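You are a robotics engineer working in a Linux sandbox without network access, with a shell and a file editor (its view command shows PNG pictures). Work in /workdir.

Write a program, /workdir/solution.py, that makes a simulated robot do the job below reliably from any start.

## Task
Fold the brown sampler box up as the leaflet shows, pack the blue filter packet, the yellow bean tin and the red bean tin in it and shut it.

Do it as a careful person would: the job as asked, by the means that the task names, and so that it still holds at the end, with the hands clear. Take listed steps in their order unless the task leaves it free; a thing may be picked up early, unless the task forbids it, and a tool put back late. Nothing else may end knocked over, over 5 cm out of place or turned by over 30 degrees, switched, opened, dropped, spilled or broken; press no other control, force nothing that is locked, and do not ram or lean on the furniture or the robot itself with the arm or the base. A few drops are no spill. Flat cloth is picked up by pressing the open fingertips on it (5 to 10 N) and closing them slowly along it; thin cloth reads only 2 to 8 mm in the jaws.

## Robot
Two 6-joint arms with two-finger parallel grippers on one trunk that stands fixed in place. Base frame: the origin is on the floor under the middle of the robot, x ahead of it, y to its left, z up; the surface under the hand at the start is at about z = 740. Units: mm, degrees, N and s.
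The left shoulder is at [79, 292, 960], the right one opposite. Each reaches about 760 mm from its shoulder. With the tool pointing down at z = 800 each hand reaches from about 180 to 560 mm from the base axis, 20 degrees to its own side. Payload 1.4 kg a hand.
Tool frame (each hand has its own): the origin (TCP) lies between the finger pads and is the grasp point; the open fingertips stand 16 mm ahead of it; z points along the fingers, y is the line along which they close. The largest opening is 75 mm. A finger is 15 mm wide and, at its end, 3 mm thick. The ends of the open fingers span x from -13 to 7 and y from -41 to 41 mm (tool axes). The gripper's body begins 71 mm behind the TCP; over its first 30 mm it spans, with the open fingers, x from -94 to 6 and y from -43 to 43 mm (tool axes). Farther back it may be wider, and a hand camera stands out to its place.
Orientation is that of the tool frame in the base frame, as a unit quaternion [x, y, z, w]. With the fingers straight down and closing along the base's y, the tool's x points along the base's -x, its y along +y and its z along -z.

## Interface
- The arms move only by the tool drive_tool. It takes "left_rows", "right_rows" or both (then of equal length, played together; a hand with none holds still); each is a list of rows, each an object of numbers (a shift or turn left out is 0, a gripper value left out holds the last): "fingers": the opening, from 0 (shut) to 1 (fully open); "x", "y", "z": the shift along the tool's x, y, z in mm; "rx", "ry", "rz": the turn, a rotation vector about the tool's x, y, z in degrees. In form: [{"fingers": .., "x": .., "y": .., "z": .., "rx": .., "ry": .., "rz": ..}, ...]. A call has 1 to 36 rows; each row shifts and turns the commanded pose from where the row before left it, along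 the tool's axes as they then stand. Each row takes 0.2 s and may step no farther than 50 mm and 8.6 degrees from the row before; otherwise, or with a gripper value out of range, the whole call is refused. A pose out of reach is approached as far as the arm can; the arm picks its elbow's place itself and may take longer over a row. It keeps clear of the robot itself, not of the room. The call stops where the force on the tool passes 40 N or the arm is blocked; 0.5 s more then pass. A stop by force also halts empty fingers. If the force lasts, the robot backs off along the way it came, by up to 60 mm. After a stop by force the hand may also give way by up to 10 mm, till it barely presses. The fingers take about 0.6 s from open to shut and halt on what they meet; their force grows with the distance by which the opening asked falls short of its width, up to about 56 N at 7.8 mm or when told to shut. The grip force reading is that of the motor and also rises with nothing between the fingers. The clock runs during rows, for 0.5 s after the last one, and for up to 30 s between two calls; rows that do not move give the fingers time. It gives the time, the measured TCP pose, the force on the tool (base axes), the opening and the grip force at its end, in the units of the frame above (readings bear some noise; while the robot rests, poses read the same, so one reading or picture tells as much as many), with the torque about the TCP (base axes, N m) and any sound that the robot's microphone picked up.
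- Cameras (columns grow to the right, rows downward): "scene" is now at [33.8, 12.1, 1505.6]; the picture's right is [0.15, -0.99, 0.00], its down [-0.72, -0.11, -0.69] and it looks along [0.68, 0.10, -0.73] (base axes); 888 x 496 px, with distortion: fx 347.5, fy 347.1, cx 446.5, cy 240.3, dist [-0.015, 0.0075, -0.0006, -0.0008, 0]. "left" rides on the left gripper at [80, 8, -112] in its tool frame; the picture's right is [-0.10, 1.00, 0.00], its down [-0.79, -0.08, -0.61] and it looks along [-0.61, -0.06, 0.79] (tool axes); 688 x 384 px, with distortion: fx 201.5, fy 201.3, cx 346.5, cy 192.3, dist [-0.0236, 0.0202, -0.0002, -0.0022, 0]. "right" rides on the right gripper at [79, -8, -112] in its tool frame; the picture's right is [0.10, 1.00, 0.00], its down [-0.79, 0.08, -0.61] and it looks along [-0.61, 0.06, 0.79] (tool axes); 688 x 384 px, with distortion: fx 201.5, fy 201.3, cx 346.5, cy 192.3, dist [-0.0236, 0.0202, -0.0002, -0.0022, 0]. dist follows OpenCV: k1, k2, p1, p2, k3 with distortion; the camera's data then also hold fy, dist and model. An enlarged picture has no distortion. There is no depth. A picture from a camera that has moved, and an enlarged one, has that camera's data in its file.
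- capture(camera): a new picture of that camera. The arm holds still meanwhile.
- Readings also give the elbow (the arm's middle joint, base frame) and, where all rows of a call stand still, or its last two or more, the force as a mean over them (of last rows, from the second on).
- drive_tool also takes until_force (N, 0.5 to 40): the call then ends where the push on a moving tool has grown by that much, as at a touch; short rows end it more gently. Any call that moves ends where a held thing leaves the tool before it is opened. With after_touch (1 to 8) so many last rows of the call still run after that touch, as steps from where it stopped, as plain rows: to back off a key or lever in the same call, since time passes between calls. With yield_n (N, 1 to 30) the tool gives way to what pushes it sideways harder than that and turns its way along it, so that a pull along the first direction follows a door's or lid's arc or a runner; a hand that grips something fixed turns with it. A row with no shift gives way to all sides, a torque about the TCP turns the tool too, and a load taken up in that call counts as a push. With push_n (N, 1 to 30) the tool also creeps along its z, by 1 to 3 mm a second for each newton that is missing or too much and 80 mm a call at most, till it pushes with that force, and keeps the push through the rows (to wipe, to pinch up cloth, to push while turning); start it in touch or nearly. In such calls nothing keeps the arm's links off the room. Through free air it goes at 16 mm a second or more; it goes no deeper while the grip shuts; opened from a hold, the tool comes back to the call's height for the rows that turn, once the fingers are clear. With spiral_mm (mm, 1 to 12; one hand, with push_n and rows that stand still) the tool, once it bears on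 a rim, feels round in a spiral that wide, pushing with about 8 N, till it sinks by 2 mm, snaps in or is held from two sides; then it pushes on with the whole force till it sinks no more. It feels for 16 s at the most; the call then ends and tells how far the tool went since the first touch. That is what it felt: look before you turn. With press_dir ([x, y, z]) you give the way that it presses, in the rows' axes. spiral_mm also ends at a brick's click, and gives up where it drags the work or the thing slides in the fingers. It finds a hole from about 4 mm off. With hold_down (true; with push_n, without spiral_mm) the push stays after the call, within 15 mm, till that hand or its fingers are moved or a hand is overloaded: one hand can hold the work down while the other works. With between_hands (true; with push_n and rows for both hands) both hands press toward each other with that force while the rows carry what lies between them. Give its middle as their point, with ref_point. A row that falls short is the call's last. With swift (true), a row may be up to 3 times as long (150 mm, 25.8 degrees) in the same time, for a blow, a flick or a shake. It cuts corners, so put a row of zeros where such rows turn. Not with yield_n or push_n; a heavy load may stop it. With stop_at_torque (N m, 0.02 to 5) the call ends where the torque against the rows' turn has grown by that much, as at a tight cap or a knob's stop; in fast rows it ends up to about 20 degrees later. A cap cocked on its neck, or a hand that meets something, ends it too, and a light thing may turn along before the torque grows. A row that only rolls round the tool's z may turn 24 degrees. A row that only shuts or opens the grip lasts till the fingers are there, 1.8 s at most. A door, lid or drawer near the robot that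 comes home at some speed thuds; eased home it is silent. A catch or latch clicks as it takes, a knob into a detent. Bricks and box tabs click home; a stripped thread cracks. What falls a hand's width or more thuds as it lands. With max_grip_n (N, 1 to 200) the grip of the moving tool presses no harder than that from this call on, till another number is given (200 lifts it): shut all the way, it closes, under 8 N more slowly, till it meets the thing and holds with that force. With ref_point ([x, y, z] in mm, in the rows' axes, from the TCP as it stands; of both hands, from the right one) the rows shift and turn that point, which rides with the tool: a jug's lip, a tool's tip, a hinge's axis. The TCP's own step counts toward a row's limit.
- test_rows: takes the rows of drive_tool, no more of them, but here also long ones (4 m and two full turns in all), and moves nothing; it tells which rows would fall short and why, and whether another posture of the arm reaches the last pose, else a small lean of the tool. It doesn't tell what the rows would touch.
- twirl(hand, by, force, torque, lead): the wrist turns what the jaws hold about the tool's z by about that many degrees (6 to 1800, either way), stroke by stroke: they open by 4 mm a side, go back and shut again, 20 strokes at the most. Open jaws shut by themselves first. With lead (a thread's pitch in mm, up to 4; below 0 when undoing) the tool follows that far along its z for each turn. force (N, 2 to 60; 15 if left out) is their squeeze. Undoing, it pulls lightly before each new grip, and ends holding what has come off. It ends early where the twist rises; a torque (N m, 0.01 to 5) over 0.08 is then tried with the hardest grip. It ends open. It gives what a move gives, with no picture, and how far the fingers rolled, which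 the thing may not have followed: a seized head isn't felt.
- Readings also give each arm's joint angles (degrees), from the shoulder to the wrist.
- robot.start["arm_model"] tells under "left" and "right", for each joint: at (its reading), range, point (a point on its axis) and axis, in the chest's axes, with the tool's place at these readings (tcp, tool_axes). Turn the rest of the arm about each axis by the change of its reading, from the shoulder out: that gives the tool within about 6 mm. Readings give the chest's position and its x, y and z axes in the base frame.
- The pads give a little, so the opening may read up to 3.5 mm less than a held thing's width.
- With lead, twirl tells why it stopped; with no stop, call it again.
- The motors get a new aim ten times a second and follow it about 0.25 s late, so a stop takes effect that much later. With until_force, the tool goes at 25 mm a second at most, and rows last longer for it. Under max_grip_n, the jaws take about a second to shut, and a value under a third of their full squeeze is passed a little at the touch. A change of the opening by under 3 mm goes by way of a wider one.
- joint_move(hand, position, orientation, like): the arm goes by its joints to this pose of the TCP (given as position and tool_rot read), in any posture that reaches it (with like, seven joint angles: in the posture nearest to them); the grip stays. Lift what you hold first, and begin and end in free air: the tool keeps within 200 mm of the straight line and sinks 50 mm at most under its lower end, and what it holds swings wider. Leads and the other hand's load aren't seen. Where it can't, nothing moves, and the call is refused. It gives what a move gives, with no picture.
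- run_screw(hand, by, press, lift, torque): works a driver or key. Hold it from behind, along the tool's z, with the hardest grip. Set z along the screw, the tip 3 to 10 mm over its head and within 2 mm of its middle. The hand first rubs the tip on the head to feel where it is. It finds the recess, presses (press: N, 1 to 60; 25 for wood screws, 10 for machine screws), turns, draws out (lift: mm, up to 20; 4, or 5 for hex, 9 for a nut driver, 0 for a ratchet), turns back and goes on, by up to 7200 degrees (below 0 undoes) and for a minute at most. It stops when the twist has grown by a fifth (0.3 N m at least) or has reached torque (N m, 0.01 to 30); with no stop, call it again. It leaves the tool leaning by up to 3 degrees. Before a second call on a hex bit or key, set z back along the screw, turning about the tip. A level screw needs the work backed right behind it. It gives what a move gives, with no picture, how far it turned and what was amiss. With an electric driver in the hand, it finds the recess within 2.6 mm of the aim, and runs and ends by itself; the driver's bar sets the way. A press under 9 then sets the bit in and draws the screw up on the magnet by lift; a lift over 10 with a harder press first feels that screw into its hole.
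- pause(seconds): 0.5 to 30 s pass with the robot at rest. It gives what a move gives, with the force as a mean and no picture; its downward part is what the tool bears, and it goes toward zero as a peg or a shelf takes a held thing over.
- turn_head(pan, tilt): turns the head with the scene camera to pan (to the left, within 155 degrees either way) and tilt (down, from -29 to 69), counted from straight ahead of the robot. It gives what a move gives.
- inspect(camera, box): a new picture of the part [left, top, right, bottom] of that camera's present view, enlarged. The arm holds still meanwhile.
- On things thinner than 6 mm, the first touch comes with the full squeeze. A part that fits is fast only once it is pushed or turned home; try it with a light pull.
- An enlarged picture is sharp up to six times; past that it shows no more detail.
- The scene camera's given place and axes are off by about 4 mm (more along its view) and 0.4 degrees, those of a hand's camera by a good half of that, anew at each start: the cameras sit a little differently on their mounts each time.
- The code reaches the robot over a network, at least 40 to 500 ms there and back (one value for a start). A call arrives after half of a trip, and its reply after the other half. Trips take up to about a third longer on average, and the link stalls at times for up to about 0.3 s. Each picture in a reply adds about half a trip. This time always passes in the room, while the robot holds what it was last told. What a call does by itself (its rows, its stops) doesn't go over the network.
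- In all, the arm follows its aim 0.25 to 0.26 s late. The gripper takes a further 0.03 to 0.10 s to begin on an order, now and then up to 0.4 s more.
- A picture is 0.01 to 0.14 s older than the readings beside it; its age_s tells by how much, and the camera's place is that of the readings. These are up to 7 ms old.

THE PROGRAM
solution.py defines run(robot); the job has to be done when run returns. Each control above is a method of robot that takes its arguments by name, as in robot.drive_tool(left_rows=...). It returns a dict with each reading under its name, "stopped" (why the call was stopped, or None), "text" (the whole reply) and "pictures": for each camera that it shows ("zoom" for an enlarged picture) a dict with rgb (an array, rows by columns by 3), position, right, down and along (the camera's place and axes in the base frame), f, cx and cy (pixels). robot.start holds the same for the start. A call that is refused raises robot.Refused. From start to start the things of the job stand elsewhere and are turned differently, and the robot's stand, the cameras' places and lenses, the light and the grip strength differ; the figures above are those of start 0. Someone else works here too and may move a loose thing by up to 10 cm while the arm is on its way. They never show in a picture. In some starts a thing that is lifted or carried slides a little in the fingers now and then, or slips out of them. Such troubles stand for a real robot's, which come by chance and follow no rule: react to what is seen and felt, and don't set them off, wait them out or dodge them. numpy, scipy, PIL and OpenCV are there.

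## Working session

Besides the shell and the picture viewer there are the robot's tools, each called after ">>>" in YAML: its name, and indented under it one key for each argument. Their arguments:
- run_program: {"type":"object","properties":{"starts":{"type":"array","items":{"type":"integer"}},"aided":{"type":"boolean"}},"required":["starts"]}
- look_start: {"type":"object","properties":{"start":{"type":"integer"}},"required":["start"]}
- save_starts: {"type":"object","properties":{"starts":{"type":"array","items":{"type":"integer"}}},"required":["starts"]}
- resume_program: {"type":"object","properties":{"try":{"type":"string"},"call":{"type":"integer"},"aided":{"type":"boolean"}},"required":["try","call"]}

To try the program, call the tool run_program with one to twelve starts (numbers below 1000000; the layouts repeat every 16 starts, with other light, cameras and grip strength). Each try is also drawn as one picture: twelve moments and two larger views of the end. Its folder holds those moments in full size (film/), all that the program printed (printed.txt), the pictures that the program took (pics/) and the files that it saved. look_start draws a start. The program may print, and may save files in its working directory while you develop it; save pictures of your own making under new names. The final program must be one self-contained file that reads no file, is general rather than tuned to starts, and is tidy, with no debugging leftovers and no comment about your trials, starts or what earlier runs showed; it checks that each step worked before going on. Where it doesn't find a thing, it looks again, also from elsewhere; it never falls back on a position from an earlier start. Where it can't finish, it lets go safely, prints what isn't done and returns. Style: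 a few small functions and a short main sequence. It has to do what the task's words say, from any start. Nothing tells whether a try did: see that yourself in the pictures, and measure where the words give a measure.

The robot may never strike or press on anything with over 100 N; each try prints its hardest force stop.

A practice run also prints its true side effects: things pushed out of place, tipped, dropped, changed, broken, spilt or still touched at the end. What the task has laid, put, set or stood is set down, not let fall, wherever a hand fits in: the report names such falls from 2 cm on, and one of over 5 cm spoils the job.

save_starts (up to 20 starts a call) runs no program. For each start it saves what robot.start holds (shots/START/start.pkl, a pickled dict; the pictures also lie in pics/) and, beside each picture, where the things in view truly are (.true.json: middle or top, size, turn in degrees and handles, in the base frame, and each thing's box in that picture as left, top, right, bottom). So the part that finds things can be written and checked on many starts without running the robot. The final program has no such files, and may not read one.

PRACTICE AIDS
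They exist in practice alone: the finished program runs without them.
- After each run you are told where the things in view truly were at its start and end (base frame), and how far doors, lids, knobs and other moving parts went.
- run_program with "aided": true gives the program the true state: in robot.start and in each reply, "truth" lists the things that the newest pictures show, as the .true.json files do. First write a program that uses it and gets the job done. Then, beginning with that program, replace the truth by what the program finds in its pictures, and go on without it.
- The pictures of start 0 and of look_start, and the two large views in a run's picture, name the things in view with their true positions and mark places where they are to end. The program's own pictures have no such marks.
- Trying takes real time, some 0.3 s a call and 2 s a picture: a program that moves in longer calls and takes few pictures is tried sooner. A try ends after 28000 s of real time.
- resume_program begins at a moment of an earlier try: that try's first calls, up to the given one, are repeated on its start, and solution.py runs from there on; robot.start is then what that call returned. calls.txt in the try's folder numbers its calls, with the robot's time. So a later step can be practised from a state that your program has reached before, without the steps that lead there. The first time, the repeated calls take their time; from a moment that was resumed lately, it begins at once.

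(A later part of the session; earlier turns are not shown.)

>>> run_program:
  starts: [1,2,3,4,5,6,9,10,12,13,14,154]
  aided: true

```text
start 1: the program ran to its end; ended at 652 s after 468 calls; force stops 1, the hardest at 40 N; side effects: none; picture: runs/068_start1/film.png
truly, at the start (base frame, mm): brown sampler box middle [494.0, -131.0, 741.0], turned 155.0 degrees; blue filter packet middle [517.0, 203.0, 749.0], turned -158.0 degrees; brown sampler box inside top [494.0, -133.0, 743.0], turned 155.0 degrees; yellow bean tin middle [377.0, 123.0, 750.0], turned -130.0 degrees; red bean tin middle [712.0, 174.0, 750.0], turned -141.0 degrees; brown sampler box right side middle [392.0, -84.0, 741.0], turned to 0.0 degrees (shut 90.0, open 0.0); brown sampler box right back ear middle [343.0, -191.0, 741.0], turned to 0.0 degrees (shut 90.0, open 0.0); brown sampler box right front ear middle [441.0, 23.0, 741.0], turned to -0.0 degrees (shut 90.0, open 0.0); brown sampler box back wall middle [445.0, -239.0, 741.0], turned to -0.0 degrees (shut 90.0, open 0.0); brown sampler box right lid wing middle [303.0, -301.0, 741.0], turned to 0.0 degrees (shut 90.0, open 0.0); brown sampler box front wall middle [544.0, -24.0, 741.0], turned to -0.0 degrees (shut 90.0, open 0.0); brown sampler box wall top middle [557.0, 3.0, 741.0], turned to -0.0 degrees (shut 90.0, open 0.0); brown sampler box lid middle [398.0, -341.0, 741.0], turned to 0.0 degrees (shut 90.0, open 0.0); brown sampler box inner wall middle [569.0, 30.0, 741.0], turned to -0.0 degrees (shut 90.0, open 0.0); brown sampler box left side middle [597.0, -179.0, 741.0], turned to -0.0 degrees (shut 90.0, open 0.0); brown sampler box left back ear middle [548.0, -285.0, 741.0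], turned to 0.0 degrees (shut 90.0, open 0.0)
truly, at the end (base frame, mm): brown sampler box middle [410.0, -91.0, 741.0], turned 180.0 degrees; blue filter packet middle [443.0, 274.0, 749.0], turned -158.0 degrees; brown sampler box inside top [410.0, -92.0, 743.0], turned 180.0 degrees; yellow bean tin middle [351.0, 279.0, 750.0], turned -130.0 degrees; red bean tin middle [527.0, 279.0, 750.0], turned -156.0 degrees; brown sampler box right lid wing middle [307.0, -325.0, 742.0], turned to 0.1 degrees (shut 90.0, open 0.0); brown sampler box lid flap middle [410.0, -430.0, 742.0], turned to 0.0 degrees (shut 90.0, open 0.0); brown sampler box lid middle [410.0, -322.0, 742.0], turned to -0.2 degrees (shut 90.0, open 0.0); brown sampler box right back ear middle [316.0, -207.0, 768.0], turned to -12.8 degrees (shut 90.0, open 0.0); brown sampler box left lid wing middle [512.0, -325.0, 742.0], turned to 0.6 degrees (shut 90.0, open 0.0); brown sampler box back wall middle [410.0, -209.0, 742.0], turned to 0.2 degrees (shut 90.0, open 0.0); brown sampler box left back ear middle [513.0, -202.0, 768.0], turned to -37.1 degrees (shut 90.0, open 0.0)
truly, parts that move: brown sampler box right side turns from 90 (shut) to 0 (open) degrees: 0 at the start, 0 to 146.8 on the way, 89.2 at the end; brown sampler box right back ear turns from 90 (shut) to 0 (open) degrees: 0 at the start, -27.9 to 0.2 on the way, -12.8 at the end; brown sampler box right front ear turns from 90 (shut) to 0 (open) degrees: -0 at the start, -27.9 to 147.2 on the way, 89.6 at the end; brown sampler box back wall turns from 90 (shut) to 0 (open) degrees: -0 at the start, -0.3 to 0.5 on the way, 0.2 at the end; brown sampler box right lid wing turns from 90 (shut) to 0 (open) degrees: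 0 at the start, 0 to 0.1 on the way, 0.1 at the end; brown sampler box front wall turns from 90 (shut) to 0 (open) degrees: -0 at the start, -0.3 to 91 on the way, 89.5 at the end; brown sampler box wall top turns from 90 (shut) to 0 (open) degrees: -0 at the start, -0 to 94.7 on the way, 88.5 at the end; brown sampler box lid turns from 90 (shut) to 0 (open) degrees: 0 at the start, -0.3 to 0.2 on the way, -0.2 at the end
Not done: TEST END, and all that comes after it

start 2: the program ran to its end; ended at 923 s after 524 calls; force stops 0; side effects: none; picture: runs/068_start2/film.png
truly, at the start (base frame, mm): brown sampler box middle [390.0, -216.0, 741.0], turned -175.0 degrees; blue filter packet middle [563.0, 48.0, 749.0], turned -23.0 degrees; brown sampler box inside top [390.0, -217.0, 743.0], turned -175.0 degrees; yellow bean tin middle [298.0, 60.0, 750.0], turned 102.0 degrees; red bean tin middle [442.0, 153.0, 750.0], turned -61.0 degrees; brown sampler box right side middle [277.0, -225.0, 741.0], turned to 0.0 degrees (shut 90.0, open 0.0); brown sampler box right front ear middle [268.0, -108.0, 741.0], turned to -0.0 degrees (shut 90.0, open 0.0); brown sampler box inner wall middle [376.0, -39.0, 741.0], turned to -0.0 degrees (shut 90.0, open 0.0); brown sampler box front wall middle [380.0, -98.0, 741.0], turned to -0.0 degrees (shut 90.0, open 0.0); brown sampler box wall top middle [378.0, -68.0, 741.0], turned to -0.0 degrees (shut 90.0, open 0.0); brown sampler box right back ear middle [287.0, -342.0, 741.0], turned to 0.0 degrees (shut 90.0, open 0.0); brown sampler box back wall middle [400.0, -334.0, 741.0], turned to -0.0 degrees (shut 90.0, open 0.0); brown sampler box left side middle [503.0, -207.0, 741.0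], turned to 0.0 degrees (shut 90.0, open 0.0); brown sampler box left front ear middle [493.0, -89.0, 741.0], turned to -0.0 degrees (shut 90.0, open 0.0); brown sampler box left back ear middle [512.0, -324.0, 741.0], turned to 0.0 degrees (shut 90.0, open 0.0); brown sampler box right lid wing middle [307.0, -458.0, 741.0], turned to 0.0 degrees (shut 90.0, open 0.0)
truly, at the end (base frame, mm): brown sampler box middle [374.0, -89.0, 741.0], turned -179.0 degrees; blue filter packet middle [493.0, 283.0, 749.0], turned -22.0 degrees; brown sampler box inside top [374.0, -90.0, 743.0], turned -179.0 degrees; yellow bean tin middle [315.0, 285.0, 750.0], turned 102.0 degrees; red bean tin middle [403.0, 284.0, 750.0], turned -61.0 degrees; brown sampler box lid flap middle [380.0, -428.0, 741.0], turned to 0.0 degrees (shut 90.0, open 0.0); brown sampler box right lid wing middle [275.0, -325.0, 742.0], turned to 0.2 degrees (shut 90.0, open 0.0); brown sampler box lid middle [378.0, -320.0, 742.0], turned to -0.2 degrees (shut 90.0, open 0.0); brown sampler box right back ear middle [271.0, -201.0, 768.0], turned to -40.1 degrees (shut 90.0, open 0.0); brown sampler box left lid wing middle [481.0, -321.0, 742.0], turned to 0.3 degrees (shut 90.0, open 0.0); brown sampler box back wall middle [376.0, -207.0, 742.0], turned to 0.1 degrees (shut 90.0, open 0.0); brown sampler box left back ear middle [475.0, -201.0, 768.0], turned to -24.9 degrees (shut 90.0, open 0.0)
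truly, parts that move: brown sampler box right side turns from 90 (shut) to 0 (open) degrees: 0 at the start, 0 to 158.9 on the way, 90.6 at the end; brown sampler box right front ear turns from 90 (shut) to 0 (open) degrees: -0 at the start, -72 to 147.4 on the way, 88 at the end; brown sampler box inner wall turns from 90 (shut) to 0 (open) degrees: -0 at the start, -0.4 to 126.8 on the way, 70 at the end; brown sampler box front wall turns from 90 (shut) to 0 (open) degrees: -0 at the start, -0.3 to 90.9 on the way, 52.4 at the end; brown sampler box wall top turns from 90 (shut) to 0 (open) degrees: -0 at the start, -0 to 84.7 on the way, 48.4 at the end; brown sampler box right back ear turns from 90 (shut) to 0 (open) degrees: 0 at the start, -72 to 0.1 on the way, -40.1 at the end; brown sampler box back wall turns from 90 (shut) to 0 (open) degrees: -0 at the start, -0.4 to 0.6 on the way, 0.1 at the end; brown sampler box left side turns from 90 (shut) to 0 (open) degrees: 0 at the start, 0 to 152.9 on the way, 89.4 at the end
Not done: locking the front wall, and all that comes after it

start 3: the program ran to its end; ended at 513 s after 322 calls; force stops 0; side effects: none; picture: runs/068_start3/film.png
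truly, at the start (base frame, mm): brown sampler box middle [377.0, -251.0, 741.0], turned 153.0 degrees; blue filter packet middle [502.0, 27.0, 749.0], turned 120.0 degrees; brown sampler box inside top [376.0, -253.0, 743.0], turned 153.0 degrees; yellow bean tin middle [403.0, 25.0, 750.0], turned 164.0 degrees; red bean tin middle [424.0, 192.0, 750.0], turned -166.0 degrees; brown sampler box front wall middle [430.0, -145.0, 741.0], turned to -0.0 degrees (shut 90.0, open 0.0); brown sampler box right side middle [276.0, -201.0, 741.0], turned to 0.0 degrees (shut 90.0, open 0.0); brown sampler box wall top middle [443.0, -119.0, 741.0], turned to -0.0 degrees (shut 90.0, open 0.0); brown sampler box right front ear middle [328.0, -96.0, 741.0], turned to -0.0 degrees (shut 90.0, open 0.0); brown sampler box left side middle [478.0, -302.0, 741.0], turned to -0.0 degrees (shut 90.0, open 0.0); brown sampler box inner wall middle [456.0, -92.0, 741.0], turned to -0.0 degrees (shut 90.0, open 0.0); brown sampler box left front ear middle [531.0, -197.0, 741.0], turned to -0.0 degrees (shut 90.0, open 0.0); brown sampler box back wall middle [324.0, -357.0, 741.0], turned to -0.0 degrees (shut 90.0, open 0.0); brown sampler box right back ear middle [223.0, -306.0, 741.0], turned to 0.0 degrees (shut 90.0, open 0.0); brown sampler box left back ear middle [425.0, -407.0, 741.0], turned to 0.0 degrees (shut 90.0, open 0.0); leaflet middle [674.0, -310.0, 873.0], turned -94.0 degrees
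truly, at the end (base frame, mm): brown sampler box middle [378.0, -87.0, 741.0], turned 180.0 degrees; blue filter packet middle [496.0, 276.0, 749.0], turned 120.0 degrees; brown sampler box inside top [378.0, -88.0, 743.0], turned 180.0 degrees; yellow bean tin middle [404.0, 277.0, 750.0], turned 166.0 degrees; red bean tin middle [314.0, 274.0, 750.0], turned -166.0 degrees; brown sampler box lid flap middle [376.0, -426.0, 742.0], turned to 0.0 degrees (shut 90.0, open 0.0); brown sampler box right lid wing middle [274.0, -321.0, 742.0], turned to 0.2 degrees (shut 90.0, open 0.0); brown sampler box lid middle [377.0, -318.0, 742.0], turned to -0.2 degrees (shut 90.0, open 0.0); brown sampler box right back ear middle [272.0, -197.0, 768.0], turned to -40.5 degrees (shut 90.0, open 0.0); brown sampler box left lid wing middle [480.0, -322.0, 742.0], turned to 0.8 degrees (shut 90.0, open 0.0); brown sampler box back wall middle [377.0, -205.0, 742.0], turned to 0.1 degrees (shut 90.0, open 0.0); brown sampler box left back ear middle [480.0, -199.0, 768.0], turned to -36.2 degrees (shut 90.0, open 0.0)
truly, parts that move: brown sampler box front wall turns from 90 (shut) to 0 (open) degrees: -0 at the start, -0.3 to 90.1 on the way, 89.5 at the end; brown sampler box right side turns from 90 (shut) to 0 (open) degrees: 0 at the start, 0 to 159.1 on the way, 91.3 at the end; brown sampler box wall top turns from 90 (shut) to 0 (open) degrees: -0 at the start, -0 to 81.9 on the way, 81.1 at the end; brown sampler box right front ear turns from 90 (shut) to 0 (open) degrees: -0 at the start, -72.5 to 147.5 on the way, 89.6 at the end; brown sampler box left side turns from 90 (shut) to 0 (open) degrees: -0 at the start, -0 to 157.4 on the way, 91.3 at the end; brown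 sampler box inner wall turns from 90 (shut) to 0 (open) degrees: -0 at the start, -0 to 112.6 on the way, 98 at the end; brown sampler box left front ear turns from 90 (shut) to 0 (open) degrees: -0 at the start, -67.2 to 150.4 on the way, 89.6 at the end; brown sampler box back wall turns from 90 (shut) to 0 (open) degrees: -0 at the start, -0.6 to 0.6 on the way, 0.1 at the end
Not done: TEST END, and all that comes after it

start 4: the program ran to its end; ended at 720 s after 443 calls; force stops 4, the hardest at 47 N; side effects: none; picture: runs/068_start4/film.png
truly, at the start (base frame, mm): brown sampler box middle [453.0, -129.0, 741.0], turned -171.0 degrees; blue filter packet middle [604.0, 277.0, 749.0], turned 0.0 degrees; brown sampler box inside top [453.0, -131.0, 743.0], turned -171.0 degrees; yellow bean tin middle [498.0, 206.0, 750.0], turned 37.0 degrees; red bean tin middle [607.0, 127.0, 750.0], turned -106.0 degrees; brown sampler box right front ear middle [322.0, -31.0, 741.0], turned to -0.0 degrees (shut 90.0, open 0.0); brown sampler box right side middle [341.0, -147.0, 741.0], turned to 0.0 degrees (shut 90.0, open 0.0); brown sampler box front wall middle [434.0, -12.0, 741.0], turned to -0.0 degrees (shut 90.0, open 0.0); brown sampler box inner wall middle [424.0, 46.0, 741.0], turned to -0.0 degrees (shut 90.0, open 0.0); brown sampler box wall top middle [429.0, 17.0, 741.0], turned to -0.0 degrees (shut 90.0, open 0.0); brown sampler box right back ear middle [360.0, -263.0, 741.0], turned to 0.0 degrees (shut 90.0, open 0.0); brown sampler box back wall middle [472.0, -246.0, 741.0], turned to -0.0 degrees (shut 90.0, open 0.0); brown sampler box left front ear middle [545.0, 5.0, 741.0], turned to -0.0 degrees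 (shut 90.0, open 0.0); brown sampler box left side middle [564.0, -111.0, 741.0], turned to 0.0 degrees (shut 90.0, open 0.0); brown sampler box left back ear middle [583.0, -227.0, 741.0], turned to 0.0 degrees (shut 90.0, open 0.0); brown sampler box right lid wing middle [389.0, -377.0, 741.0], turned to 0.0 degrees (shut 90.0, open 0.0)
truly, at the end (base frame, mm): brown sampler box middle [405.0, -97.0, 741.0], turned 180.0 degrees; blue filter packet middle [441.0, 275.0, 749.0], turned -1.0 degrees; brown sampler box inside top [405.0, -98.0, 743.0], turned 180.0 degrees; yellow bean tin middle [348.0, 278.0, 750.0], turned 37.0 degrees; red bean tin middle [530.0, 278.0, 750.0], turned -106.0 degrees; brown sampler box lid flap middle [404.0, -436.0, 742.0], turned to 0.1 degrees (shut 90.0, open 0.0); brown sampler box right lid wing middle [301.0, -331.0, 742.0], turned to 0.1 degrees (shut 90.0, open 0.0); brown sampler box lid middle [404.0, -328.0, 742.0], turned to -0.3 degrees (shut 90.0, open 0.0); brown sampler box right back ear middle [299.0, -206.0, 768.0], turned to -41.6 degrees (shut 90.0, open 0.0); brown sampler box left lid wing middle [507.0, -332.0, 742.0], turned to 0.7 degrees (shut 90.0, open 0.0); brown sampler box back wall middle [404.0, -215.0, 742.0], turned to 0.2 degrees (shut 90.0, open 0.0); brown sampler box left back ear middle [498.0, -214.0, 768.0], turned to -13.6 degrees (shut 90.0, open 0.0)
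truly, parts that move: brown sampler box right front ear turns from 90 (shut) to 0 (open) degrees: -0 at the start, -74.5 to 147.8 on the way, 89.6 at the end; brown sampler box right side turns from 90 (shut) to 0 (open) degrees: 0 at the start, 0 to 159.7 on the way, 91.3 at the end; brown sampler box front wall turns from 90 (shut) to 0 (open) degrees: -0 at the start, -0.3 to 90.3 on the way, 89.6 at the end; brown sampler box inner wall turns from 90 (shut) to 0 (open) degrees: -0 at the start, -0.2 to 105.7 on the way, 99.3 at the end; brown sampler box wall top turns from 90 (shut) to 0 (open) degrees: -0 at the start, -0 to 85.1 on the way, 79.8 at the end; brown sampler box right back ear turns from 90 (shut) to 0 (open) degrees: 0 at the start, -74.5 to 0.1 on the way, -41.6 at the end; brown sampler box back wall turns from 90 (shut) to 0 (open) degrees: -0 at the start, -1.1 to 0.6 on the way, 0.2 at the end; brown sampler box left front ear turns from 90 (shut) to 0 (open) degrees: -0 at the start, -29.5 to 149 on the way, 89.6 at the end
Not done: TEST END, and all that comes after it

start 5: the program ran to its end; ended at 686 s after 365 calls; force stops 0; side effects: none; picture: runs/068_start5/film.png
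truly, at the start (base frame, mm): brown sampler box middle [375.0, -151.0, 741.0], turned 173.0 degrees; blue filter packet middle [500.0, 128.0, 749.0], turned -45.0 degrees; brown sampler box inside top [374.0, -153.0, 743.0], turned 173.0 degrees; yellow bean tin middle [361.0, 109.0, 750.0], turned 153.0 degrees; red bean tin middle [603.0, 160.0, 750.0], turned -102.0 degrees; brown sampler box right side middle [262.0, -137.0, 741.0], turned to -0.0 degrees (shut 90.0, open 0.0); brown sampler box right back ear middle [247.0, -253.0, 741.0], turned to 0.0 degrees (shut 90.0, open 0.0); brown sampler box inner wall middle [398.0, 25.0, 741.0], turned to -0.0 degrees (shut 90.0, open 0.0); brown sampler box back wall middle [359.0, -269.0, 741.0], turned to -0.0 degrees (shut 90.0, open 0.0); brown sampler box right front ear middle [278.0, -20.0, 741.0], turned to -0.0 degrees (shut 90.0, open 0.0); brown sampler box front wall middle [390.0, -34.0, 741.0], turned to -0.0 degrees (shut 90.0, open 0.0); brown sampler box wall top middle [394.0, -4.0, 741.0], turned to -0.0 degrees (shut 90.0, open 0.0); brown sampler box left side middle [487.0, -166.0, 741.0], turned to -0.0 degrees (shut 90.0, open 0.0); brown sampler box left back ear middle [471.0, -283.0, 741.0], turned to 0.0 degrees (shut 90.0, open 0.0); brown sampler box left front ear middle [502.0, -50.0, 741.0], turned to -0.0 degrees (shut 90.0, open 0.0); brown sampler box right lid wing middle [242.0, -371.0, 741.0], turned to 0.0 degrees (shut 90.0, open 0.0)
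truly, at the end (base frame, mm): brown sampler box middle [383.0, -84.0, 741.0], turned 180.0 degrees; blue filter packet middle [418.0, 277.0, 749.0], turned -52.0 degrees; brown sampler box inside top [383.0, -85.0, 743.0], turned 180.0 degrees; yellow bean tin middle [327.0, 278.0, 750.0], turned 154.0 degrees; red bean tin middle [506.0, 277.0, 750.0], turned -102.0 degrees; brown sampler box lid flap middle [381.0, -423.0, 741.0], turned to 0.0 degrees (shut 90.0, open 0.0); brown sampler box right lid wing middle [279.0, -318.0, 742.0], turned to 0.3 degrees (shut 90.0, open 0.0); brown sampler box lid middle [382.0, -315.0, 742.0], turned to -0.1 degrees (shut 90.0, open 0.0); brown sampler box right back ear middle [279.0, -195.0, 768.0], turned to -37.8 degrees (shut 90.0, open 0.0); brown sampler box left lid wing middle [485.0, -319.0, 742.0], turned to 0.6 degrees (shut 90.0, open 0.0); brown sampler box back wall middle [382.0, -202.0, 742.0], turned to 0.1 degrees (shut 90.0, open 0.0); brown sampler box left back ear middle [486.0, -196.0, 768.0], turned to -36.8 degrees (shut 90.0, open 0.0)
truly, parts that move: brown sampler box right side turns from 90 (shut) to 0 (open) degrees: -0 at the start, -0 to 157.7 on the way, 91.4 at the end; brown sampler box right back ear turns from 90 (shut) to 0 (open) degrees: 0 at the start, -68.2 to 0 on the way, -37.8 at the end; brown sampler box inner wall turns from 90 (shut) to 0 (open) degrees: -0 at the start, -0.2 to 110.8 on the way, 92.6 at the end; brown sampler box back wall turns from 90 (shut) to 0 (open) degrees: -0 at the start, -1.2 to 0.7 on the way, 0.1 at the end; brown sampler box right front ear turns from 90 (shut) to 0 (open) degrees: -0 at the start, -68.3 to 146.4 on the way, 89.6 at the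 end; brown sampler box front wall turns from 90 (shut) to 0 (open) degrees: -0 at the start, -0.3 to 90.3 on the way, 89.5 at the end; brown sampler box wall top turns from 90 (shut) to 0 (open) degrees: -0 at the start, -0 to 86.6 on the way, 86.6 at the end; brown sampler box left side turns from 90 (shut) to 0 (open) degrees: -0 at the start, -0 to 157.6 on the way, 91.2 at the end
Not done: TEST END, and all that comes after it

start 6: the program ran to its end; ended at 648 s after 364 calls; force stops 0; side effects: none; picture: runs/068_start6/film.png
truly, at the start (base frame, mm): brown sampler box middle [429.0, -128.0, 741.0], turned 177.0 degrees; blue filter packet middle [647.0, -15.0, 749.0], turned -3.0 degrees; brown sampler box inside top [429.0, -130.0, 743.0], turned 177.0 degrees; yellow bean tin middle [262.0, 92.0, 750.0], turned 103.0 degrees; red bean tin middle [657.0, 79.0, 750.0], turned -140.0 degrees; brown sampler box right side middle [316.0, -122.0, 741.0], turned to 0.0 degrees (shut 90.0, open 0.0); brown sampler box right back ear middle [310.0, -239.0, 741.0], turned to 0.0 degrees (shut 90.0, open 0.0); brown sampler box back wall middle [423.0, -246.0, 741.0], turned to -0.0 degrees (shut 90.0, open 0.0); brown sampler box right front ear middle [323.0, -5.0, 741.0], turned to -0.0 degrees (shut 90.0, open 0.0); brown sampler box front wall middle [436.0, -10.0, 741.0], turned to -0.0 degrees (shut 90.0, open 0.0); brown sampler box left side middle [542.0, -135.0, 741.0], turned to 0.0 degrees (shut 90.0, open 0.0); brown sampler box left back ear middle [535.0, -252.0, 741.0], turned to 0.0 degrees (shut 90.0, open 0.0); brown sampler box right lid wing middle [313.0, -357.0, 741.0], turned to 0.0 degrees (shut 90.0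, open 0.0); brown sampler box inner wall middle [439.0, 49.0, 741.0], turned to -0.0 degrees (shut 90.0, open 0.0); brown sampler box wall top middle [438.0, 20.0, 741.0], turned to -0.0 degrees (shut 90.0, open 0.0); brown sampler box lid middle [416.0, -359.0, 741.0], turned to 0.0 degrees (shut 90.0, open 0.0)
truly, at the end (base frame, mm): brown sampler box middle [376.0, -93.0, 741.0], turned -179.0 degrees; blue filter packet middle [508.0, 262.0, 749.0], turned 12.0 degrees; brown sampler box inside top [376.0, -94.0, 743.0], turned -179.0 degrees; yellow bean tin middle [312.0, 274.0, 750.0], turned 103.0 degrees; red bean tin middle [410.0, 269.0, 750.0], turned -134.0 degrees; brown sampler box lid flap middle [380.0, -432.0, 741.0], turned to 0.0 degrees (shut 90.0, open 0.0); brown sampler box right lid wing middle [276.0, -329.0, 742.0], turned to 0.4 degrees (shut 90.0, open 0.0); brown sampler box lid middle [379.0, -324.0, 742.0], turned to -0.1 degrees (shut 90.0, open 0.0); brown sampler box right back ear middle [273.0, -205.0, 768.0], turned to -38.3 degrees (shut 90.0, open 0.0); brown sampler box left lid wing middle [482.0, -326.0, 742.0], turned to 0.6 degrees (shut 90.0, open 0.0); brown sampler box back wall middle [378.0, -211.0, 742.0], turned to 0.1 degrees (shut 90.0, open 0.0); brown sampler box left back ear middle [481.0, -203.0, 768.0], turned to -36.1 degrees (shut 90.0, open 0.0); leaflet middle [653.0, -407.0, 873.0], turned -95.0 degrees
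truly, parts that move: brown sampler box right side turns from 90 (shut) to 0 (open) degrees: 0 at the start, 0 to 158 on the way, 91.2 at the end; brown sampler box right back ear turns from 90 (shut) to 0 (open) degrees: 0 at the start, -69.1 to 0.1 on the way, -38.3 at the end; brown sampler box back wall turns from 90 (shut) to 0 (open) degrees: -0 at the start, -0.1 to 1 on the way, 0.1 at the end; brown sampler box right front ear turns from 90 (shut) to 0 (open) degrees: -0 at the start, -69.2 to 149 on the way, 89.6 at the end; brown sampler box front wall turns from 90 (shut) to 0 (open) degrees: -0 at the start, -0.8 to 90.1 on the way, 89.5 at the end; brown sampler box left side turns from 90 (shut) to 0 (open) degrees: 0 at the start, 0 to 157.3 on the way, 91.2 at the end; brown sampler box left back ear turns from 90 (shut) to 0 (open) degrees: 0 at the start, -64.9 to 0.8 on the way, -36.1 at the end; brown sampler box right lid wing turns from 90 (shut) to 0 (open) degrees: 0 at the start, 0 to 0.4 on the way, 0.4 at the end
Not done: TEST END, and all that comes after it

start 9: the program ran to its end; ended at 607 s after 353 calls; force stops 0; side effects: none; picture: runs/068_start9/film.png
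truly, at the start (base frame, mm): brown sampler box middle [370.0, -31.0, 741.0], turned 152.0 degrees; blue filter packet middle [227.0, 332.0, 749.0], turned -118.0 degrees; brown sampler box inside top [369.0, -33.0, 743.0], turned 152.0 degrees; yellow bean tin middle [529.0, 209.0, 750.0], turned -116.0 degrees; red bean tin middle [225.0, 161.0, 750.0], turned 45.0 degrees; brown sampler box right side middle [270.0, 23.0, 741.0], turned to 0.0 degrees (shut 90.0, open 0.0); brown sampler box right back ear middle [215.0, -81.0, 741.0], turned to 0.0 degrees (shut 90.0, open 0.0); brown sampler box right front ear middle [326.0, 126.0, 741.0], turned to -0.0 degrees (shut 90.0, open 0.0); brown sampler box back wall middle [314.0, -135.0, 741.0], turned to -0.0 degrees (shut 90.0, open 0.0); brown sampler box front wall middle [426.0, 73.0, 741.0], turned to -0.0 degrees (shut 90.0, open 0.0); brown sampler box wall top middle [440.0, 99.0, 741.0], turned to -0.0 degrees (shut 90.0, open 0.0); brown sampler box right lid wing middle [168.0, -189.0, 741.0], turned to 0.0 degrees (shut 90.0, open 0.0); brown sampler box left side middle [470.0, -85.0, 741.0], turned to 0.0 degrees (shut 90.0, open 0.0); brown sampler box inner wall middle [454.0, 125.0, 741.0], turned to -0.0 degrees (shut 90.0, open 0.0); brown sampler box lid middle [260.0, -235.0, 741.0], turned to 0.0 degrees (shut 90.0, open 0.0); brown sampler box left back ear middle [414.0, -188.0, 741.0], turned to 0.0 degrees (shut 90.0, open 0.0)
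truly, at the end (base frame, mm): brown sampler box middle [376.0, -107.0, 741.0], turned -180.0 degrees; blue filter packet middle [320.0, 271.0, 749.0], turned -133.0 degrees; brown sampler box inside top [376.0, -109.0, 743.0], turned -180.0 degrees; yellow bean tin middle [499.0, 273.0, 750.0], turned -115.0 degrees; red bean tin middle [412.0, 269.0, 750.0], turned 45.0 degrees; brown sampler box lid flap middle [378.0, -447.0, 742.0], turned to 0.0 degrees (shut 90.0, open 0.0); brown sampler box right lid wing middle [275.0, -343.0, 742.0], turned to 0.5 degrees (shut 90.0, open 0.0); brown sampler box lid middle [378.0, -338.0, 742.0], turned to -0.0 degrees (shut 90.0, open 0.0); brown sampler box right back ear middle [272.0, -219.0, 768.0], turned to -38.7 degrees (shut 90.0, open 0.0); brown sampler box left lid wing middle [480.0, -341.0, 742.0], turned to 0.8 degrees (shut 90.0, open 0.0); brown sampler box back wall middle [377.0, -225.0, 742.0], turned to 0.0 degrees (shut 90.0, open 0.0); brown sampler box left back ear middle [475.0, -222.0, 768.0], turned to -22.2 degrees (shut 90.0, open 0.0)
truly, parts that move: brown sampler box right side turns from 90 (shut) to 0 (open) degrees: 0 at the start, 0 to 158.2 on the way, 91.4 at the end; brown sampler box right back ear turns from 90 (shut) to 0 (open) degrees: 0 at the start, -69.9 to 0 on the way, -38.7 at the end; brown sampler box right front ear turns from 90 (shut) to 0 (open) degrees: -0 at the start, -69.9 to 148.4 on the way, 89.6 at the end; brown sampler box back wall turns from 90 (shut) to 0 (open) degrees: -0 at the start, -0.7 to 0.5 on the way, 0 at the end; brown sampler box front wall turns from 90 (shut) to 0 (open) degrees: -0 at the start, -0.4 to 89.8 on the way, 89.6 at the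 end; brown sampler box wall top turns from 90 (shut) to 0 (open) degrees: -0 at the start, -0 to 87.4 on the way, 80.2 at the end; brown sampler box right lid wing turns from 90 (shut) to 0 (open) degrees: 0 at the start, 0 to 0.5 on the way, 0.5 at the end; brown sampler box left side turns from 90 (shut) to 0 (open) degrees: 0 at the start, 0 to 151.3 on the way, 89.3 at the end
Not done: TEST END, and all that comes after it

start 10: the program ran to its end; ended at 642 s after 396 calls; force stops 0; side effects: none; picture: runs/068_start10/film.png
truly, at the start (base frame, mm): brown sampler box middle [314.0, -264.0, 741.0], turned 156.0 degrees; blue filter packet middle [545.0, 106.0, 749.0], turned -144.0 degrees; brown sampler box inside top [313.0, -265.0, 743.0], turned 156.0 degrees; yellow bean tin middle [235.0, 114.0, 750.0], turned 67.0 degrees; red bean tin middle [478.0, -42.0, 750.0], turned 164.0 degrees; brown sampler box front wall middle [362.0, -156.0, 741.0], turned to -0.0 degrees (shut 90.0, open 0.0); brown sampler box right side middle [210.0, -217.0, 741.0], turned to 0.0 degrees (shut 90.0, open 0.0); brown sampler box inner wall middle [386.0, -101.0, 741.0], turned to -0.0 degrees (shut 90.0, open 0.0); brown sampler box wall top middle [374.0, -128.0, 741.0], turned to -0.0 degrees (shut 90.0, open 0.0); brown sampler box left side middle [417.0, -310.0, 741.0], turned to -0.0 degrees (shut 90.0, open 0.0); brown sampler box right front ear middle [259.0, -110.0, 741.0], turned to -0.0 degrees (shut 90.0, open 0.0); brown sampler box back wall middle [265.0, -371.0, 741.0], turned to -0.0 degrees (shut 90.0, open 0.0); brown sampler box left front ear middle [465.0, -203.0, 741.0], turned to -0.0 degrees (shut 90.0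, open 0.0); brown sampler box right back ear middle [162.0, -325.0, 741.0], turned to 0.0 degrees (shut 90.0, open 0.0); brown sampler box left back ear middle [369.0, -417.0, 741.0], turned to 0.0 degrees (shut 90.0, open 0.0); brown sampler box lid middle [219.0, -475.0, 741.0], turned to 0.0 degrees (shut 90.0, open 0.0)
truly, at the end (base frame, mm): brown sampler box middle [363.0, -84.0, 741.0], turned 180.0 degrees; blue filter packet middle [407.0, 263.0, 749.0], turned -144.0 degrees; brown sampler box inside top [363.0, -85.0, 743.0], turned 180.0 degrees; yellow bean tin middle [316.0, 265.0, 750.0], turned 68.0 degrees; red bean tin middle [496.0, 266.0, 750.0], turned 166.0 degrees; brown sampler box lid flap middle [360.0, -423.0, 742.0], turned to 0.0 degrees (shut 90.0, open 0.0); brown sampler box right lid wing middle [258.0, -318.0, 742.0], turned to 0.3 degrees (shut 90.0, open 0.0); brown sampler box lid middle [361.0, -315.0, 742.0], turned to -0.2 degrees (shut 90.0, open 0.0); brown sampler box right back ear middle [268.0, -200.0, 768.0], turned to -13.4 degrees (shut 90.0, open 0.0); brown sampler box left lid wing middle [464.0, -319.0, 742.0], turned to 0.6 degrees (shut 90.0, open 0.0); leaflet middle [597.0, -519.0, 873.0], turned -102.0 degrees; brown sampler box back wall middle [362.0, -202.0, 742.0], turned to 0.2 degrees (shut 90.0, open 0.0); brown sampler box left back ear middle [455.0, -201.0, 768.0], turned to -12.7 degrees (shut 90.0, open 0.0)
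truly, parts that move: brown sampler box front wall turns from 90 (shut) to 0 (open) degrees: -0 at the start, -0.3 to 90.5 on the way, 89.5 at the end; brown sampler box right side turns from 90 (shut) to 0 (open) degrees: 0 at the start, 0 to 147.1 on the way, 88.8 at the end; brown sampler box inner wall turns from 90 (shut) to 0 (open) degrees: -0 at the start, -1.5 to 108.3 on the way, 98.5 at the end; brown sampler box wall top turns from 90 (shut) to 0 (open) degrees: -0 at the start, -0 to 98 on the way, 80.7 at the end; brown sampler box left side turns from 90 (shut) to 0 (open) degrees: -0 at the start, -0 to 146.7 on the way, 88.7 at the end; brown sampler box right front ear turns from 90 (shut) to 0 (open) degrees: -0 at the start, -28.8 to 145.7 on the way, 89.6 at the end; brown sampler box back wall turns from 90 (shut) to 0 (open) degrees: -0 at the start, -0.4 to 0.5 on the way, 0.2 at the end; brown sampler box left front ear turns from 90 (shut) to 0 (open) degrees: -0 at the start, -27.9 to 149.7 on the way, 89.6 at the end
Not done: TEST END, and all that comes after it

start 12: the program ran to its end; ended at 830 s after 530 calls; force stops 0; side effects: none; picture: runs/068_start12/film.png
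truly, at the start (base frame, mm): brown sampler box middle [425.0, -200.0, 741.0], turned -176.0 degrees; blue filter packet middle [542.0, 58.0, 749.0], turned -2.0 degrees; brown sampler box inside top [426.0, -201.0, 743.0], turned -176.0 degrees; yellow bean tin middle [374.0, 129.0, 750.0], turned 44.0 degrees; red bean tin middle [466.0, 146.0, 750.0], turned 13.0 degrees; brown sampler box right side middle [313.0, -207.0, 741.0], turned to -0.0 degrees (shut 90.0, open 0.0); brown sampler box right front ear middle [305.0, -90.0, 741.0], turned to -0.0 degrees (shut 90.0, open 0.0); brown sampler box inner wall middle [414.0, -22.0, 741.0], turned to -0.0 degrees (shut 90.0, open 0.0); brown sampler box wall top middle [416.0, -52.0, 741.0], turned to -0.0 degrees (shut 90.0, open 0.0); brown sampler box front wall middle [418.0, -82.0, 741.0], turned to -0.0 degrees (shut 90.0, open 0.0); brown sampler box right back ear middle [320.0, -324.0, 741.0], turned to 0.0 degrees (shut 90.0, open 0.0); brown sampler box back wall middle [433.0, -318.0, 741.0], turned to -0.0 degrees (shut 90.0, open 0.0); brown sampler box left side middle [538.0, -192.0, 741.0], turned to 0.0 degrees (shut 90.0, open 0.0); brown sampler box left front ear middle [531.0, -75.0, 741.0], turned to -0.0 degrees (shut 90.0, open 0.0); brown sampler box right lid wing middle [338.0, -441.0, 741.0], turned to 0.0 degrees (shut 90.0, open 0.0); brown sampler box left back ear middle [546.0, -310.0, 741.0], turned to 0.0 degrees (shut 90.0, open 0.0)
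truly, at the end (base frame, mm): brown sampler box middle [411.0, -95.0, 741.0], turned 180.0 degrees; blue filter packet middle [530.0, 275.0, 749.0], turned -3.0 degrees; brown sampler box inside top [411.0, -97.0, 743.0], turned 180.0 degrees; yellow bean tin middle [348.0, 276.0, 750.0], turned 45.0 degrees; red bean tin middle [440.0, 276.0, 750.0], turned 13.0 degrees; brown sampler box right lid wing middle [307.0, -330.0, 742.0], turned to 0.0 degrees (shut 90.0, open 0.0); brown sampler box lid flap middle [410.0, -435.0, 742.0], turned to 0.0 degrees (shut 90.0, open 0.0); brown sampler box lid middle [410.0, -326.0, 741.0], turned to -0.0 degrees (shut 90.0, open 0.0); brown sampler box right back ear middle [306.0, -206.0, 769.0], turned to -40.2 degrees (shut 90.0, open 0.0); brown sampler box left lid wing middle [513.0, -330.0, 742.0], turned to 0.6 degrees (shut 90.0, open 0.0); brown sampler box back wall middle [410.0, -213.0, 741.0], turned to 0.0 degrees (shut 90.0, open 0.0); brown sampler box left back ear middle [514.0, -207.0, 768.0], turned to -36.3 degrees (shut 90.0, open 0.0)
truly, parts that move: brown sampler box right side turns from 90 (shut) to 0 (open) degrees: -0 at the start, -0 to 159.1 on the way, 91.6 at the end; brown sampler box right front ear turns from 90 (shut) to 0 (open) degrees: -0 at the start, -72.5 to 147.1 on the way, 88.5 at the end; brown sampler box inner wall turns from 90 (shut) to 0 (open) degrees: -0 at the start, -0 to 127.8 on the way, 72.2 at the end; brown sampler box wall top turns from 90 (shut) to 0 (open) degrees: -0 at the start, -0 to 59.7 on the way, 31.4 at the end; brown sampler box front wall turns from 90 (shut) to 0 (open) degrees: -0 at the start, -0.3 to 90.7 on the way, 52.2 at the end; brown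 sampler box right back ear turns from 90 (shut) to 0 (open) degrees: 0 at the start, -72.4 to 0.1 on the way, -40.2 at the end; brown sampler box back wall turns from 90 (shut) to 0 (open) degrees: -0 at the start, -0 to 0.8 on the way, 0 at the end; brown sampler box left side turns from 90 (shut) to 0 (open) degrees: 0 at the start, 0 to 157.8 on the way, 91.6 at the end
Not done: locking the front wall, and all that comes after it

start 13: the program ran to its end; ended at 801 s after 523 calls; force stops 0; side effects: none; picture: runs/068_start13/film.png
truly, at the start (base frame, mm): brown sampler box middle [422.0, -241.0, 741.0], turned 164.0 degrees; blue filter packet middle [451.0, 220.0, 749.0], turned 8.0 degrees; brown sampler box inside top [422.0, -243.0, 743.0], turned 164.0 degrees; yellow bean tin middle [463.0, 128.0, 750.0], turned -31.0 degrees; red bean tin middle [625.0, 106.0, 750.0], turned 63.0 degrees; brown sampler box right front ear middle [346.0, -97.0, 741.0], turned to -0.0 degrees (shut 90.0, open 0.0); brown sampler box right side middle [313.0, -210.0, 741.0], turned to 0.0 degrees (shut 90.0, open 0.0); brown sampler box front wall middle [455.0, -128.0, 741.0], turned to -0.0 degrees (shut 90.0, open 0.0); brown sampler box wall top middle [463.0, -99.0, 741.0], turned to -0.0 degrees (shut 90.0, open 0.0); brown sampler box inner wall middle [471.0, -71.0, 741.0], turned to -0.0 degrees (shut 90.0, open 0.0); brown sampler box right back ear middle [281.0, -323.0, 741.0], turned to 0.0 degrees (shut 90.0, open 0.0); brown sampler box back wall middle [389.0, -355.0, 741.0], turned to -0.0 degrees (shut 90.0, open 0.0); brown sampler box left front ear middle [563.0, -160.0, 741.0], turned to -0.0 degrees (shut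 90.0, open 0.0); brown sampler box left side middle [531.0, -273.0, 741.0], turned to 0.0 degrees (shut 90.0, open 0.0); brown sampler box left back ear middle [498.0, -386.0, 741.0], turned to 0.0 degrees (shut 90.0, open 0.0); brown sampler box right lid wing middle [258.0, -438.0, 741.0], turned to 0.0 degrees (shut 90.0, open 0.0)
truly, at the end (base frame, mm): brown sampler box middle [384.0, -94.0, 741.0], turned -180.0 degrees; blue filter packet middle [325.0, 273.0, 749.0], turned 8.0 degrees; brown sampler box inside top [384.0, -96.0, 743.0], turned -180.0 degrees; yellow bean tin middle [414.0, 278.0, 750.0], turned -30.0 degrees; red bean tin middle [506.0, 279.0, 750.0], turned 64.0 degrees; brown sampler box lid flap middle [385.0, -434.0, 741.0], turned to 0.0 degrees (shut 90.0, open 0.0); brown sampler box right lid wing middle [282.0, -329.0, 742.0], turned to 0.3 degrees (shut 90.0, open 0.0); brown sampler box lid middle [385.0, -326.0, 742.0], turned to -0.1 degrees (shut 90.0, open 0.0); brown sampler box right back ear middle [280.0, -206.0, 768.0], turned to -37.7 degrees (shut 90.0, open 0.0); brown sampler box left lid wing middle [488.0, -329.0, 742.0], turned to 0.4 degrees (shut 90.0, open 0.0); brown sampler box back wall middle [384.0, -213.0, 742.0], turned to 0.1 degrees (shut 90.0, open 0.0); brown sampler box left back ear middle [488.0, -206.0, 768.0], turned to -36.1 degrees (shut 90.0, open 0.0)
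truly, parts that move: brown sampler box right front ear turns from 90 (shut) to 0 (open) degrees: -0 at the start, -68.6 to 148.8 on the way, 88.8 at the end; brown sampler box right side turns from 90 (shut) to 0 (open) degrees: 0 at the start, 0 to 157.8 on the way, 90.9 at the end; brown sampler box front wall turns from 90 (shut) to 0 (open) degrees: -0 at the start, -0.5 to 90.6 on the way, 52.1 at the end; brown sampler box wall top turns from 90 (shut) to 0 (open) degrees: -0 at the start, -0 to 70.9 on the way, 38.7 at the end; brown sampler box inner wall turns from 90 (shut) to 0 (open) degrees: -0 at the start, -0.1 to 115.2 on the way, 68.4 at the end; brown sampler box right back ear turns from 90 (shut) to 0 (open) degrees: 0 at the start, -68.6 to 0.1 on the way, -37.7 at the end; brown sampler box back wall turns from 90 (shut) to 0 (open) degrees: -0 at the start, -0.2 to 0.9 on the way, 0.1 at the end; brown sampler box left front ear turns from 90 (shut) to 0 (open) degrees: -0 at the start, -66.2 to 151.1 on the way, 89 at the end
Not done: locking the front wall, and all that comes after it

start 14: the program ran to its end; ended at 599 s after 366 calls; force stops 0; side effects: none; picture: runs/068_start14/film.png
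truly, at the start (base frame, mm): brown sampler box middle [427.0, -142.0, 741.0], turned -171.0 degrees; blue filter packet middle [635.0, 81.0, 749.0], turned 16.0 degrees; brown sampler box inside top [428.0, -144.0, 743.0], turned -171.0 degrees; yellow bean tin middle [466.0, 166.0, 750.0], turned -119.0 degrees; red bean tin middle [603.0, 188.0, 750.0], turned -15.0 degrees; brown sampler box right side middle [316.0, -160.0, 741.0], turned to 0.0 degrees (shut 90.0, open 0.0); brown sampler box right front ear middle [297.0, -44.0, 741.0], turned to -0.0 degrees (shut 90.0, open 0.0); brown sampler box right back ear middle [334.0, -276.0, 741.0], turned to 0.0 degrees (shut 90.0, open 0.0); brown sampler box inner wall middle [399.0, 34.0, 741.0], turned to -0.0 degrees (shut 90.0, open 0.0); brown sampler box front wall middle [409.0, -25.0, 741.0], turned to -0.0 degrees (shut 90.0, open 0.0); brown sampler box back wall middle [446.0, -259.0, 741.0], turned to -0.0 degrees (shut 90.0, open 0.0); brown sampler box wall top middle [404.0, 4.0, 741.0], turned to -0.0 degrees (shut 90.0, open 0.0); brown sampler box left side middle [539.0, -124.0, 741.0], turned to 0.0 degrees (shut 90.0, open 0.0); brown sampler box right lid wing middle [363.0, -390.0, 741.0], turned to 0.0 degrees (shut 90.0, open 0.0); brown sampler box left front ear middle [520.0, -8.0, 741.0], turned to -0.0 degrees (shut 90.0, open 0.0); brown sampler box left back ear middle [557.0, -240.0, 741.0], turned to 0.0 degrees (shut 90.0, open 0.0)
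truly, at the end (base frame, mm): brown sampler box middle [378.0, -93.0, 741.0], turned -180.0 degrees; blue filter packet middle [503.0, 263.0, 749.0], turned 15.0 degrees; brown sampler box inside top [378.0, -95.0, 743.0], turned -180.0 degrees; yellow bean tin middle [317.0, 277.0, 750.0], turned -126.0 degrees; red bean tin middle [408.0, 273.0, 750.0], turned -15.0 degrees; brown sampler box lid flap middle [381.0, -433.0, 742.0], turned to 0.0 degrees (shut 90.0, open 0.0); brown sampler box right lid wing middle [277.0, -329.0, 742.0], turned to 0.3 degrees (shut 90.0, open 0.0); brown sampler box lid middle [380.0, -324.0, 742.0], turned to -0.2 degrees (shut 90.0, open 0.0); brown sampler box right back ear middle [281.0, -209.0, 768.0], turned to -22.3 degrees (shut 90.0, open 0.0); brown sampler box left lid wing middle [483.0, -327.0, 742.0], turned to 0.6 degrees (shut 90.0, open 0.0); brown sampler box back wall middle [379.0, -211.0, 742.0], turned to 0.1 degrees (shut 90.0, open 0.0); brown sampler box left back ear middle [475.0, -209.0, 768.0], turned to -16.2 degrees (shut 90.0, open 0.0)
truly, parts that move: brown sampler box right side turns from 90 (shut) to 0 (open) degrees: 0 at the start, 0 to 150.8 on the way, 88.8 at the end; brown sampler box right front ear turns from 90 (shut) to 0 (open) degrees: -0 at the start, -44.7 to 142.4 on the way, 89.6 at the end; brown sampler box right back ear turns from 90 (shut) to 0 (open) degrees: 0 at the start, -44.6 to 0.1 on the way, -22.3 at the end; brown sampler box inner wall turns from 90 (shut) to 0 (open) degrees: -0 at the start, -0.1 to 109.3 on the way, 98.7 at the end; brown sampler box front wall turns from 90 (shut) to 0 (open) degrees: -0 at the start, -0.3 to 90.4 on the way, 89.5 at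 the end; brown sampler box back wall turns from 90 (shut) to 0 (open) degrees: -0 at the start, -0.3 to 0.9 on the way, 0.1 at the end; brown sampler box wall top turns from 90 (shut) to 0 (open) degrees: -0 at the start, -0 to 89.9 on the way, 80.4 at the end; brown sampler box left side turns from 90 (shut) to 0 (open) degrees: 0 at the start, 0 to 148.4 on the way, 88.8 at the end
Not done: TEST END, and all that comes after it

start 154: the program ran to its end; ended at 790 s after 524 calls; force stops 0; side effects: none; picture: runs/068_start154/film.png
truly, at the start (base frame, mm): brown sampler box middle [314.0, -264.0, 741.0], turned 156.0 degrees; blue filter packet middle [545.0, 106.0, 749.0], turned -144.0 degrees; brown sampler box inside top [313.0, -265.0, 743.0], turned 156.0 degrees; yellow bean tin middle [235.0, 114.0, 750.0], turned 67.0 degrees; red bean tin middle [478.0, -42.0, 750.0], turned 164.0 degrees; brown sampler box right side middle [210.0, -217.0, 741.0], turned to 0.0 degrees (shut 90.0, open 0.0); brown sampler box front wall middle [362.0, -156.0, 741.0], turned to -0.0 degrees (shut 90.0, open 0.0); brown sampler box left side middle [417.0, -310.0, 741.0], turned to -0.0 degrees (shut 90.0, open 0.0); brown sampler box inner wall middle [386.0, -101.0, 741.0], turned to -0.0 degrees (shut 90.0, open 0.0); brown sampler box back wall middle [265.0, -371.0, 741.0], turned to -0.0 degrees (shut 90.0, open 0.0); brown sampler box right front ear middle [259.0, -110.0, 741.0], turned to -0.0 degrees (shut 90.0, open 0.0); brown sampler box wall top middle [374.0, -128.0, 741.0], turned to -0.0 degrees (shut 90.0, open 0.0); brown sampler box right back ear middle [162.0, -325.0, 741.0], turned to 0.0 degrees (shut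 90.0, open 0.0); brown sampler box left front ear middle [465.0, -203.0, 741.0], turned to -0.0 degrees (shut 90.0, open 0.0); brown sampler box left back ear middle [369.0, -417.0, 741.0], turned to 0.0 degrees (shut 90.0, open 0.0); brown sampler box lid middle [219.0, -475.0, 741.0], turned to 0.0 degrees (shut 90.0, open 0.0)
truly, at the end (base frame, mm): brown sampler box middle [362.0, -105.0, 741.0], turned -180.0 degrees; blue filter packet middle [419.0, 266.0, 749.0], turned -143.0 degrees; brown sampler box inside top [362.0, -107.0, 743.0], turned -180.0 degrees; yellow bean tin middle [328.0, 267.0, 750.0], turned 68.0 degrees; red bean tin middle [506.0, 266.0, 750.0], turned 167.0 degrees; brown sampler box lid flap middle [363.0, -445.0, 742.0], turned to 0.0 degrees (shut 90.0, open 0.0); brown sampler box right lid wing middle [260.0, -340.0, 742.0], turned to 0.3 degrees (shut 90.0, open 0.0); brown sampler box lid middle [363.0, -337.0, 742.0], turned to -0.3 degrees (shut 90.0, open 0.0); brown sampler box right back ear middle [259.0, -217.0, 768.0], turned to -36.1 degrees (shut 90.0, open 0.0); brown sampler box left lid wing middle [465.0, -340.0, 742.0], turned to 0.5 degrees (shut 90.0, open 0.0); leaflet middle [597.0, -519.0, 873.0], turned -102.0 degrees; brown sampler box back wall middle [363.0, -224.0, 742.0], turned to 0.2 degrees (shut 90.0, open 0.0); brown sampler box left back ear middle [457.0, -222.0, 768.0], turned to -13.5 degrees (shut 90.0, open 0.0); brown sampler box right side middle [276.0, -105.0, 768.0], turned to 90.1 degrees (shut 90.0, open 0.0)
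truly, parts that move: brown sampler box right side turns from 90 (shut) to 0 (open) degrees: 0 at the start, 0 to 157.1 on the way, 90.1 at the end; brown sampler box front wall turns from 90 (shut) to 0 (open) degrees: -0 at the start, -1 to 90.8 on the way, 52.3 at the end; brown sampler box left side turns from 90 (shut) to 0 (open) degrees: -0 at the start, -0 to 147.3 on the way, 88.1 at the end; brown sampler box inner wall turns from 90 (shut) to 0 (open) degrees: -0 at the start, -0.2 to 126 on the way, 69.4 at the end; brown sampler box back wall turns from 90 (shut) to 0 (open) degrees: -0 at the start, -0.4 to 0.5 on the way, 0.2 at the end; brown sampler box right front ear turns from 90 (shut) to 0 (open) degrees: -0 at the start, -66.3 to 145.8 on the way, 87.4 at the end; brown sampler box wall top turns from 90 (shut) to 0 (open) degrees: -0 at the start, -0.1 to 77.8 on the way, 45 at the end; brown sampler box right back ear turns from 90 (shut) to 0 (open) degrees: 0 at the start, -66.3 to 0.2 on the way, -36.1 at the end
Not done: locking the front wall, and all that comes after it
```

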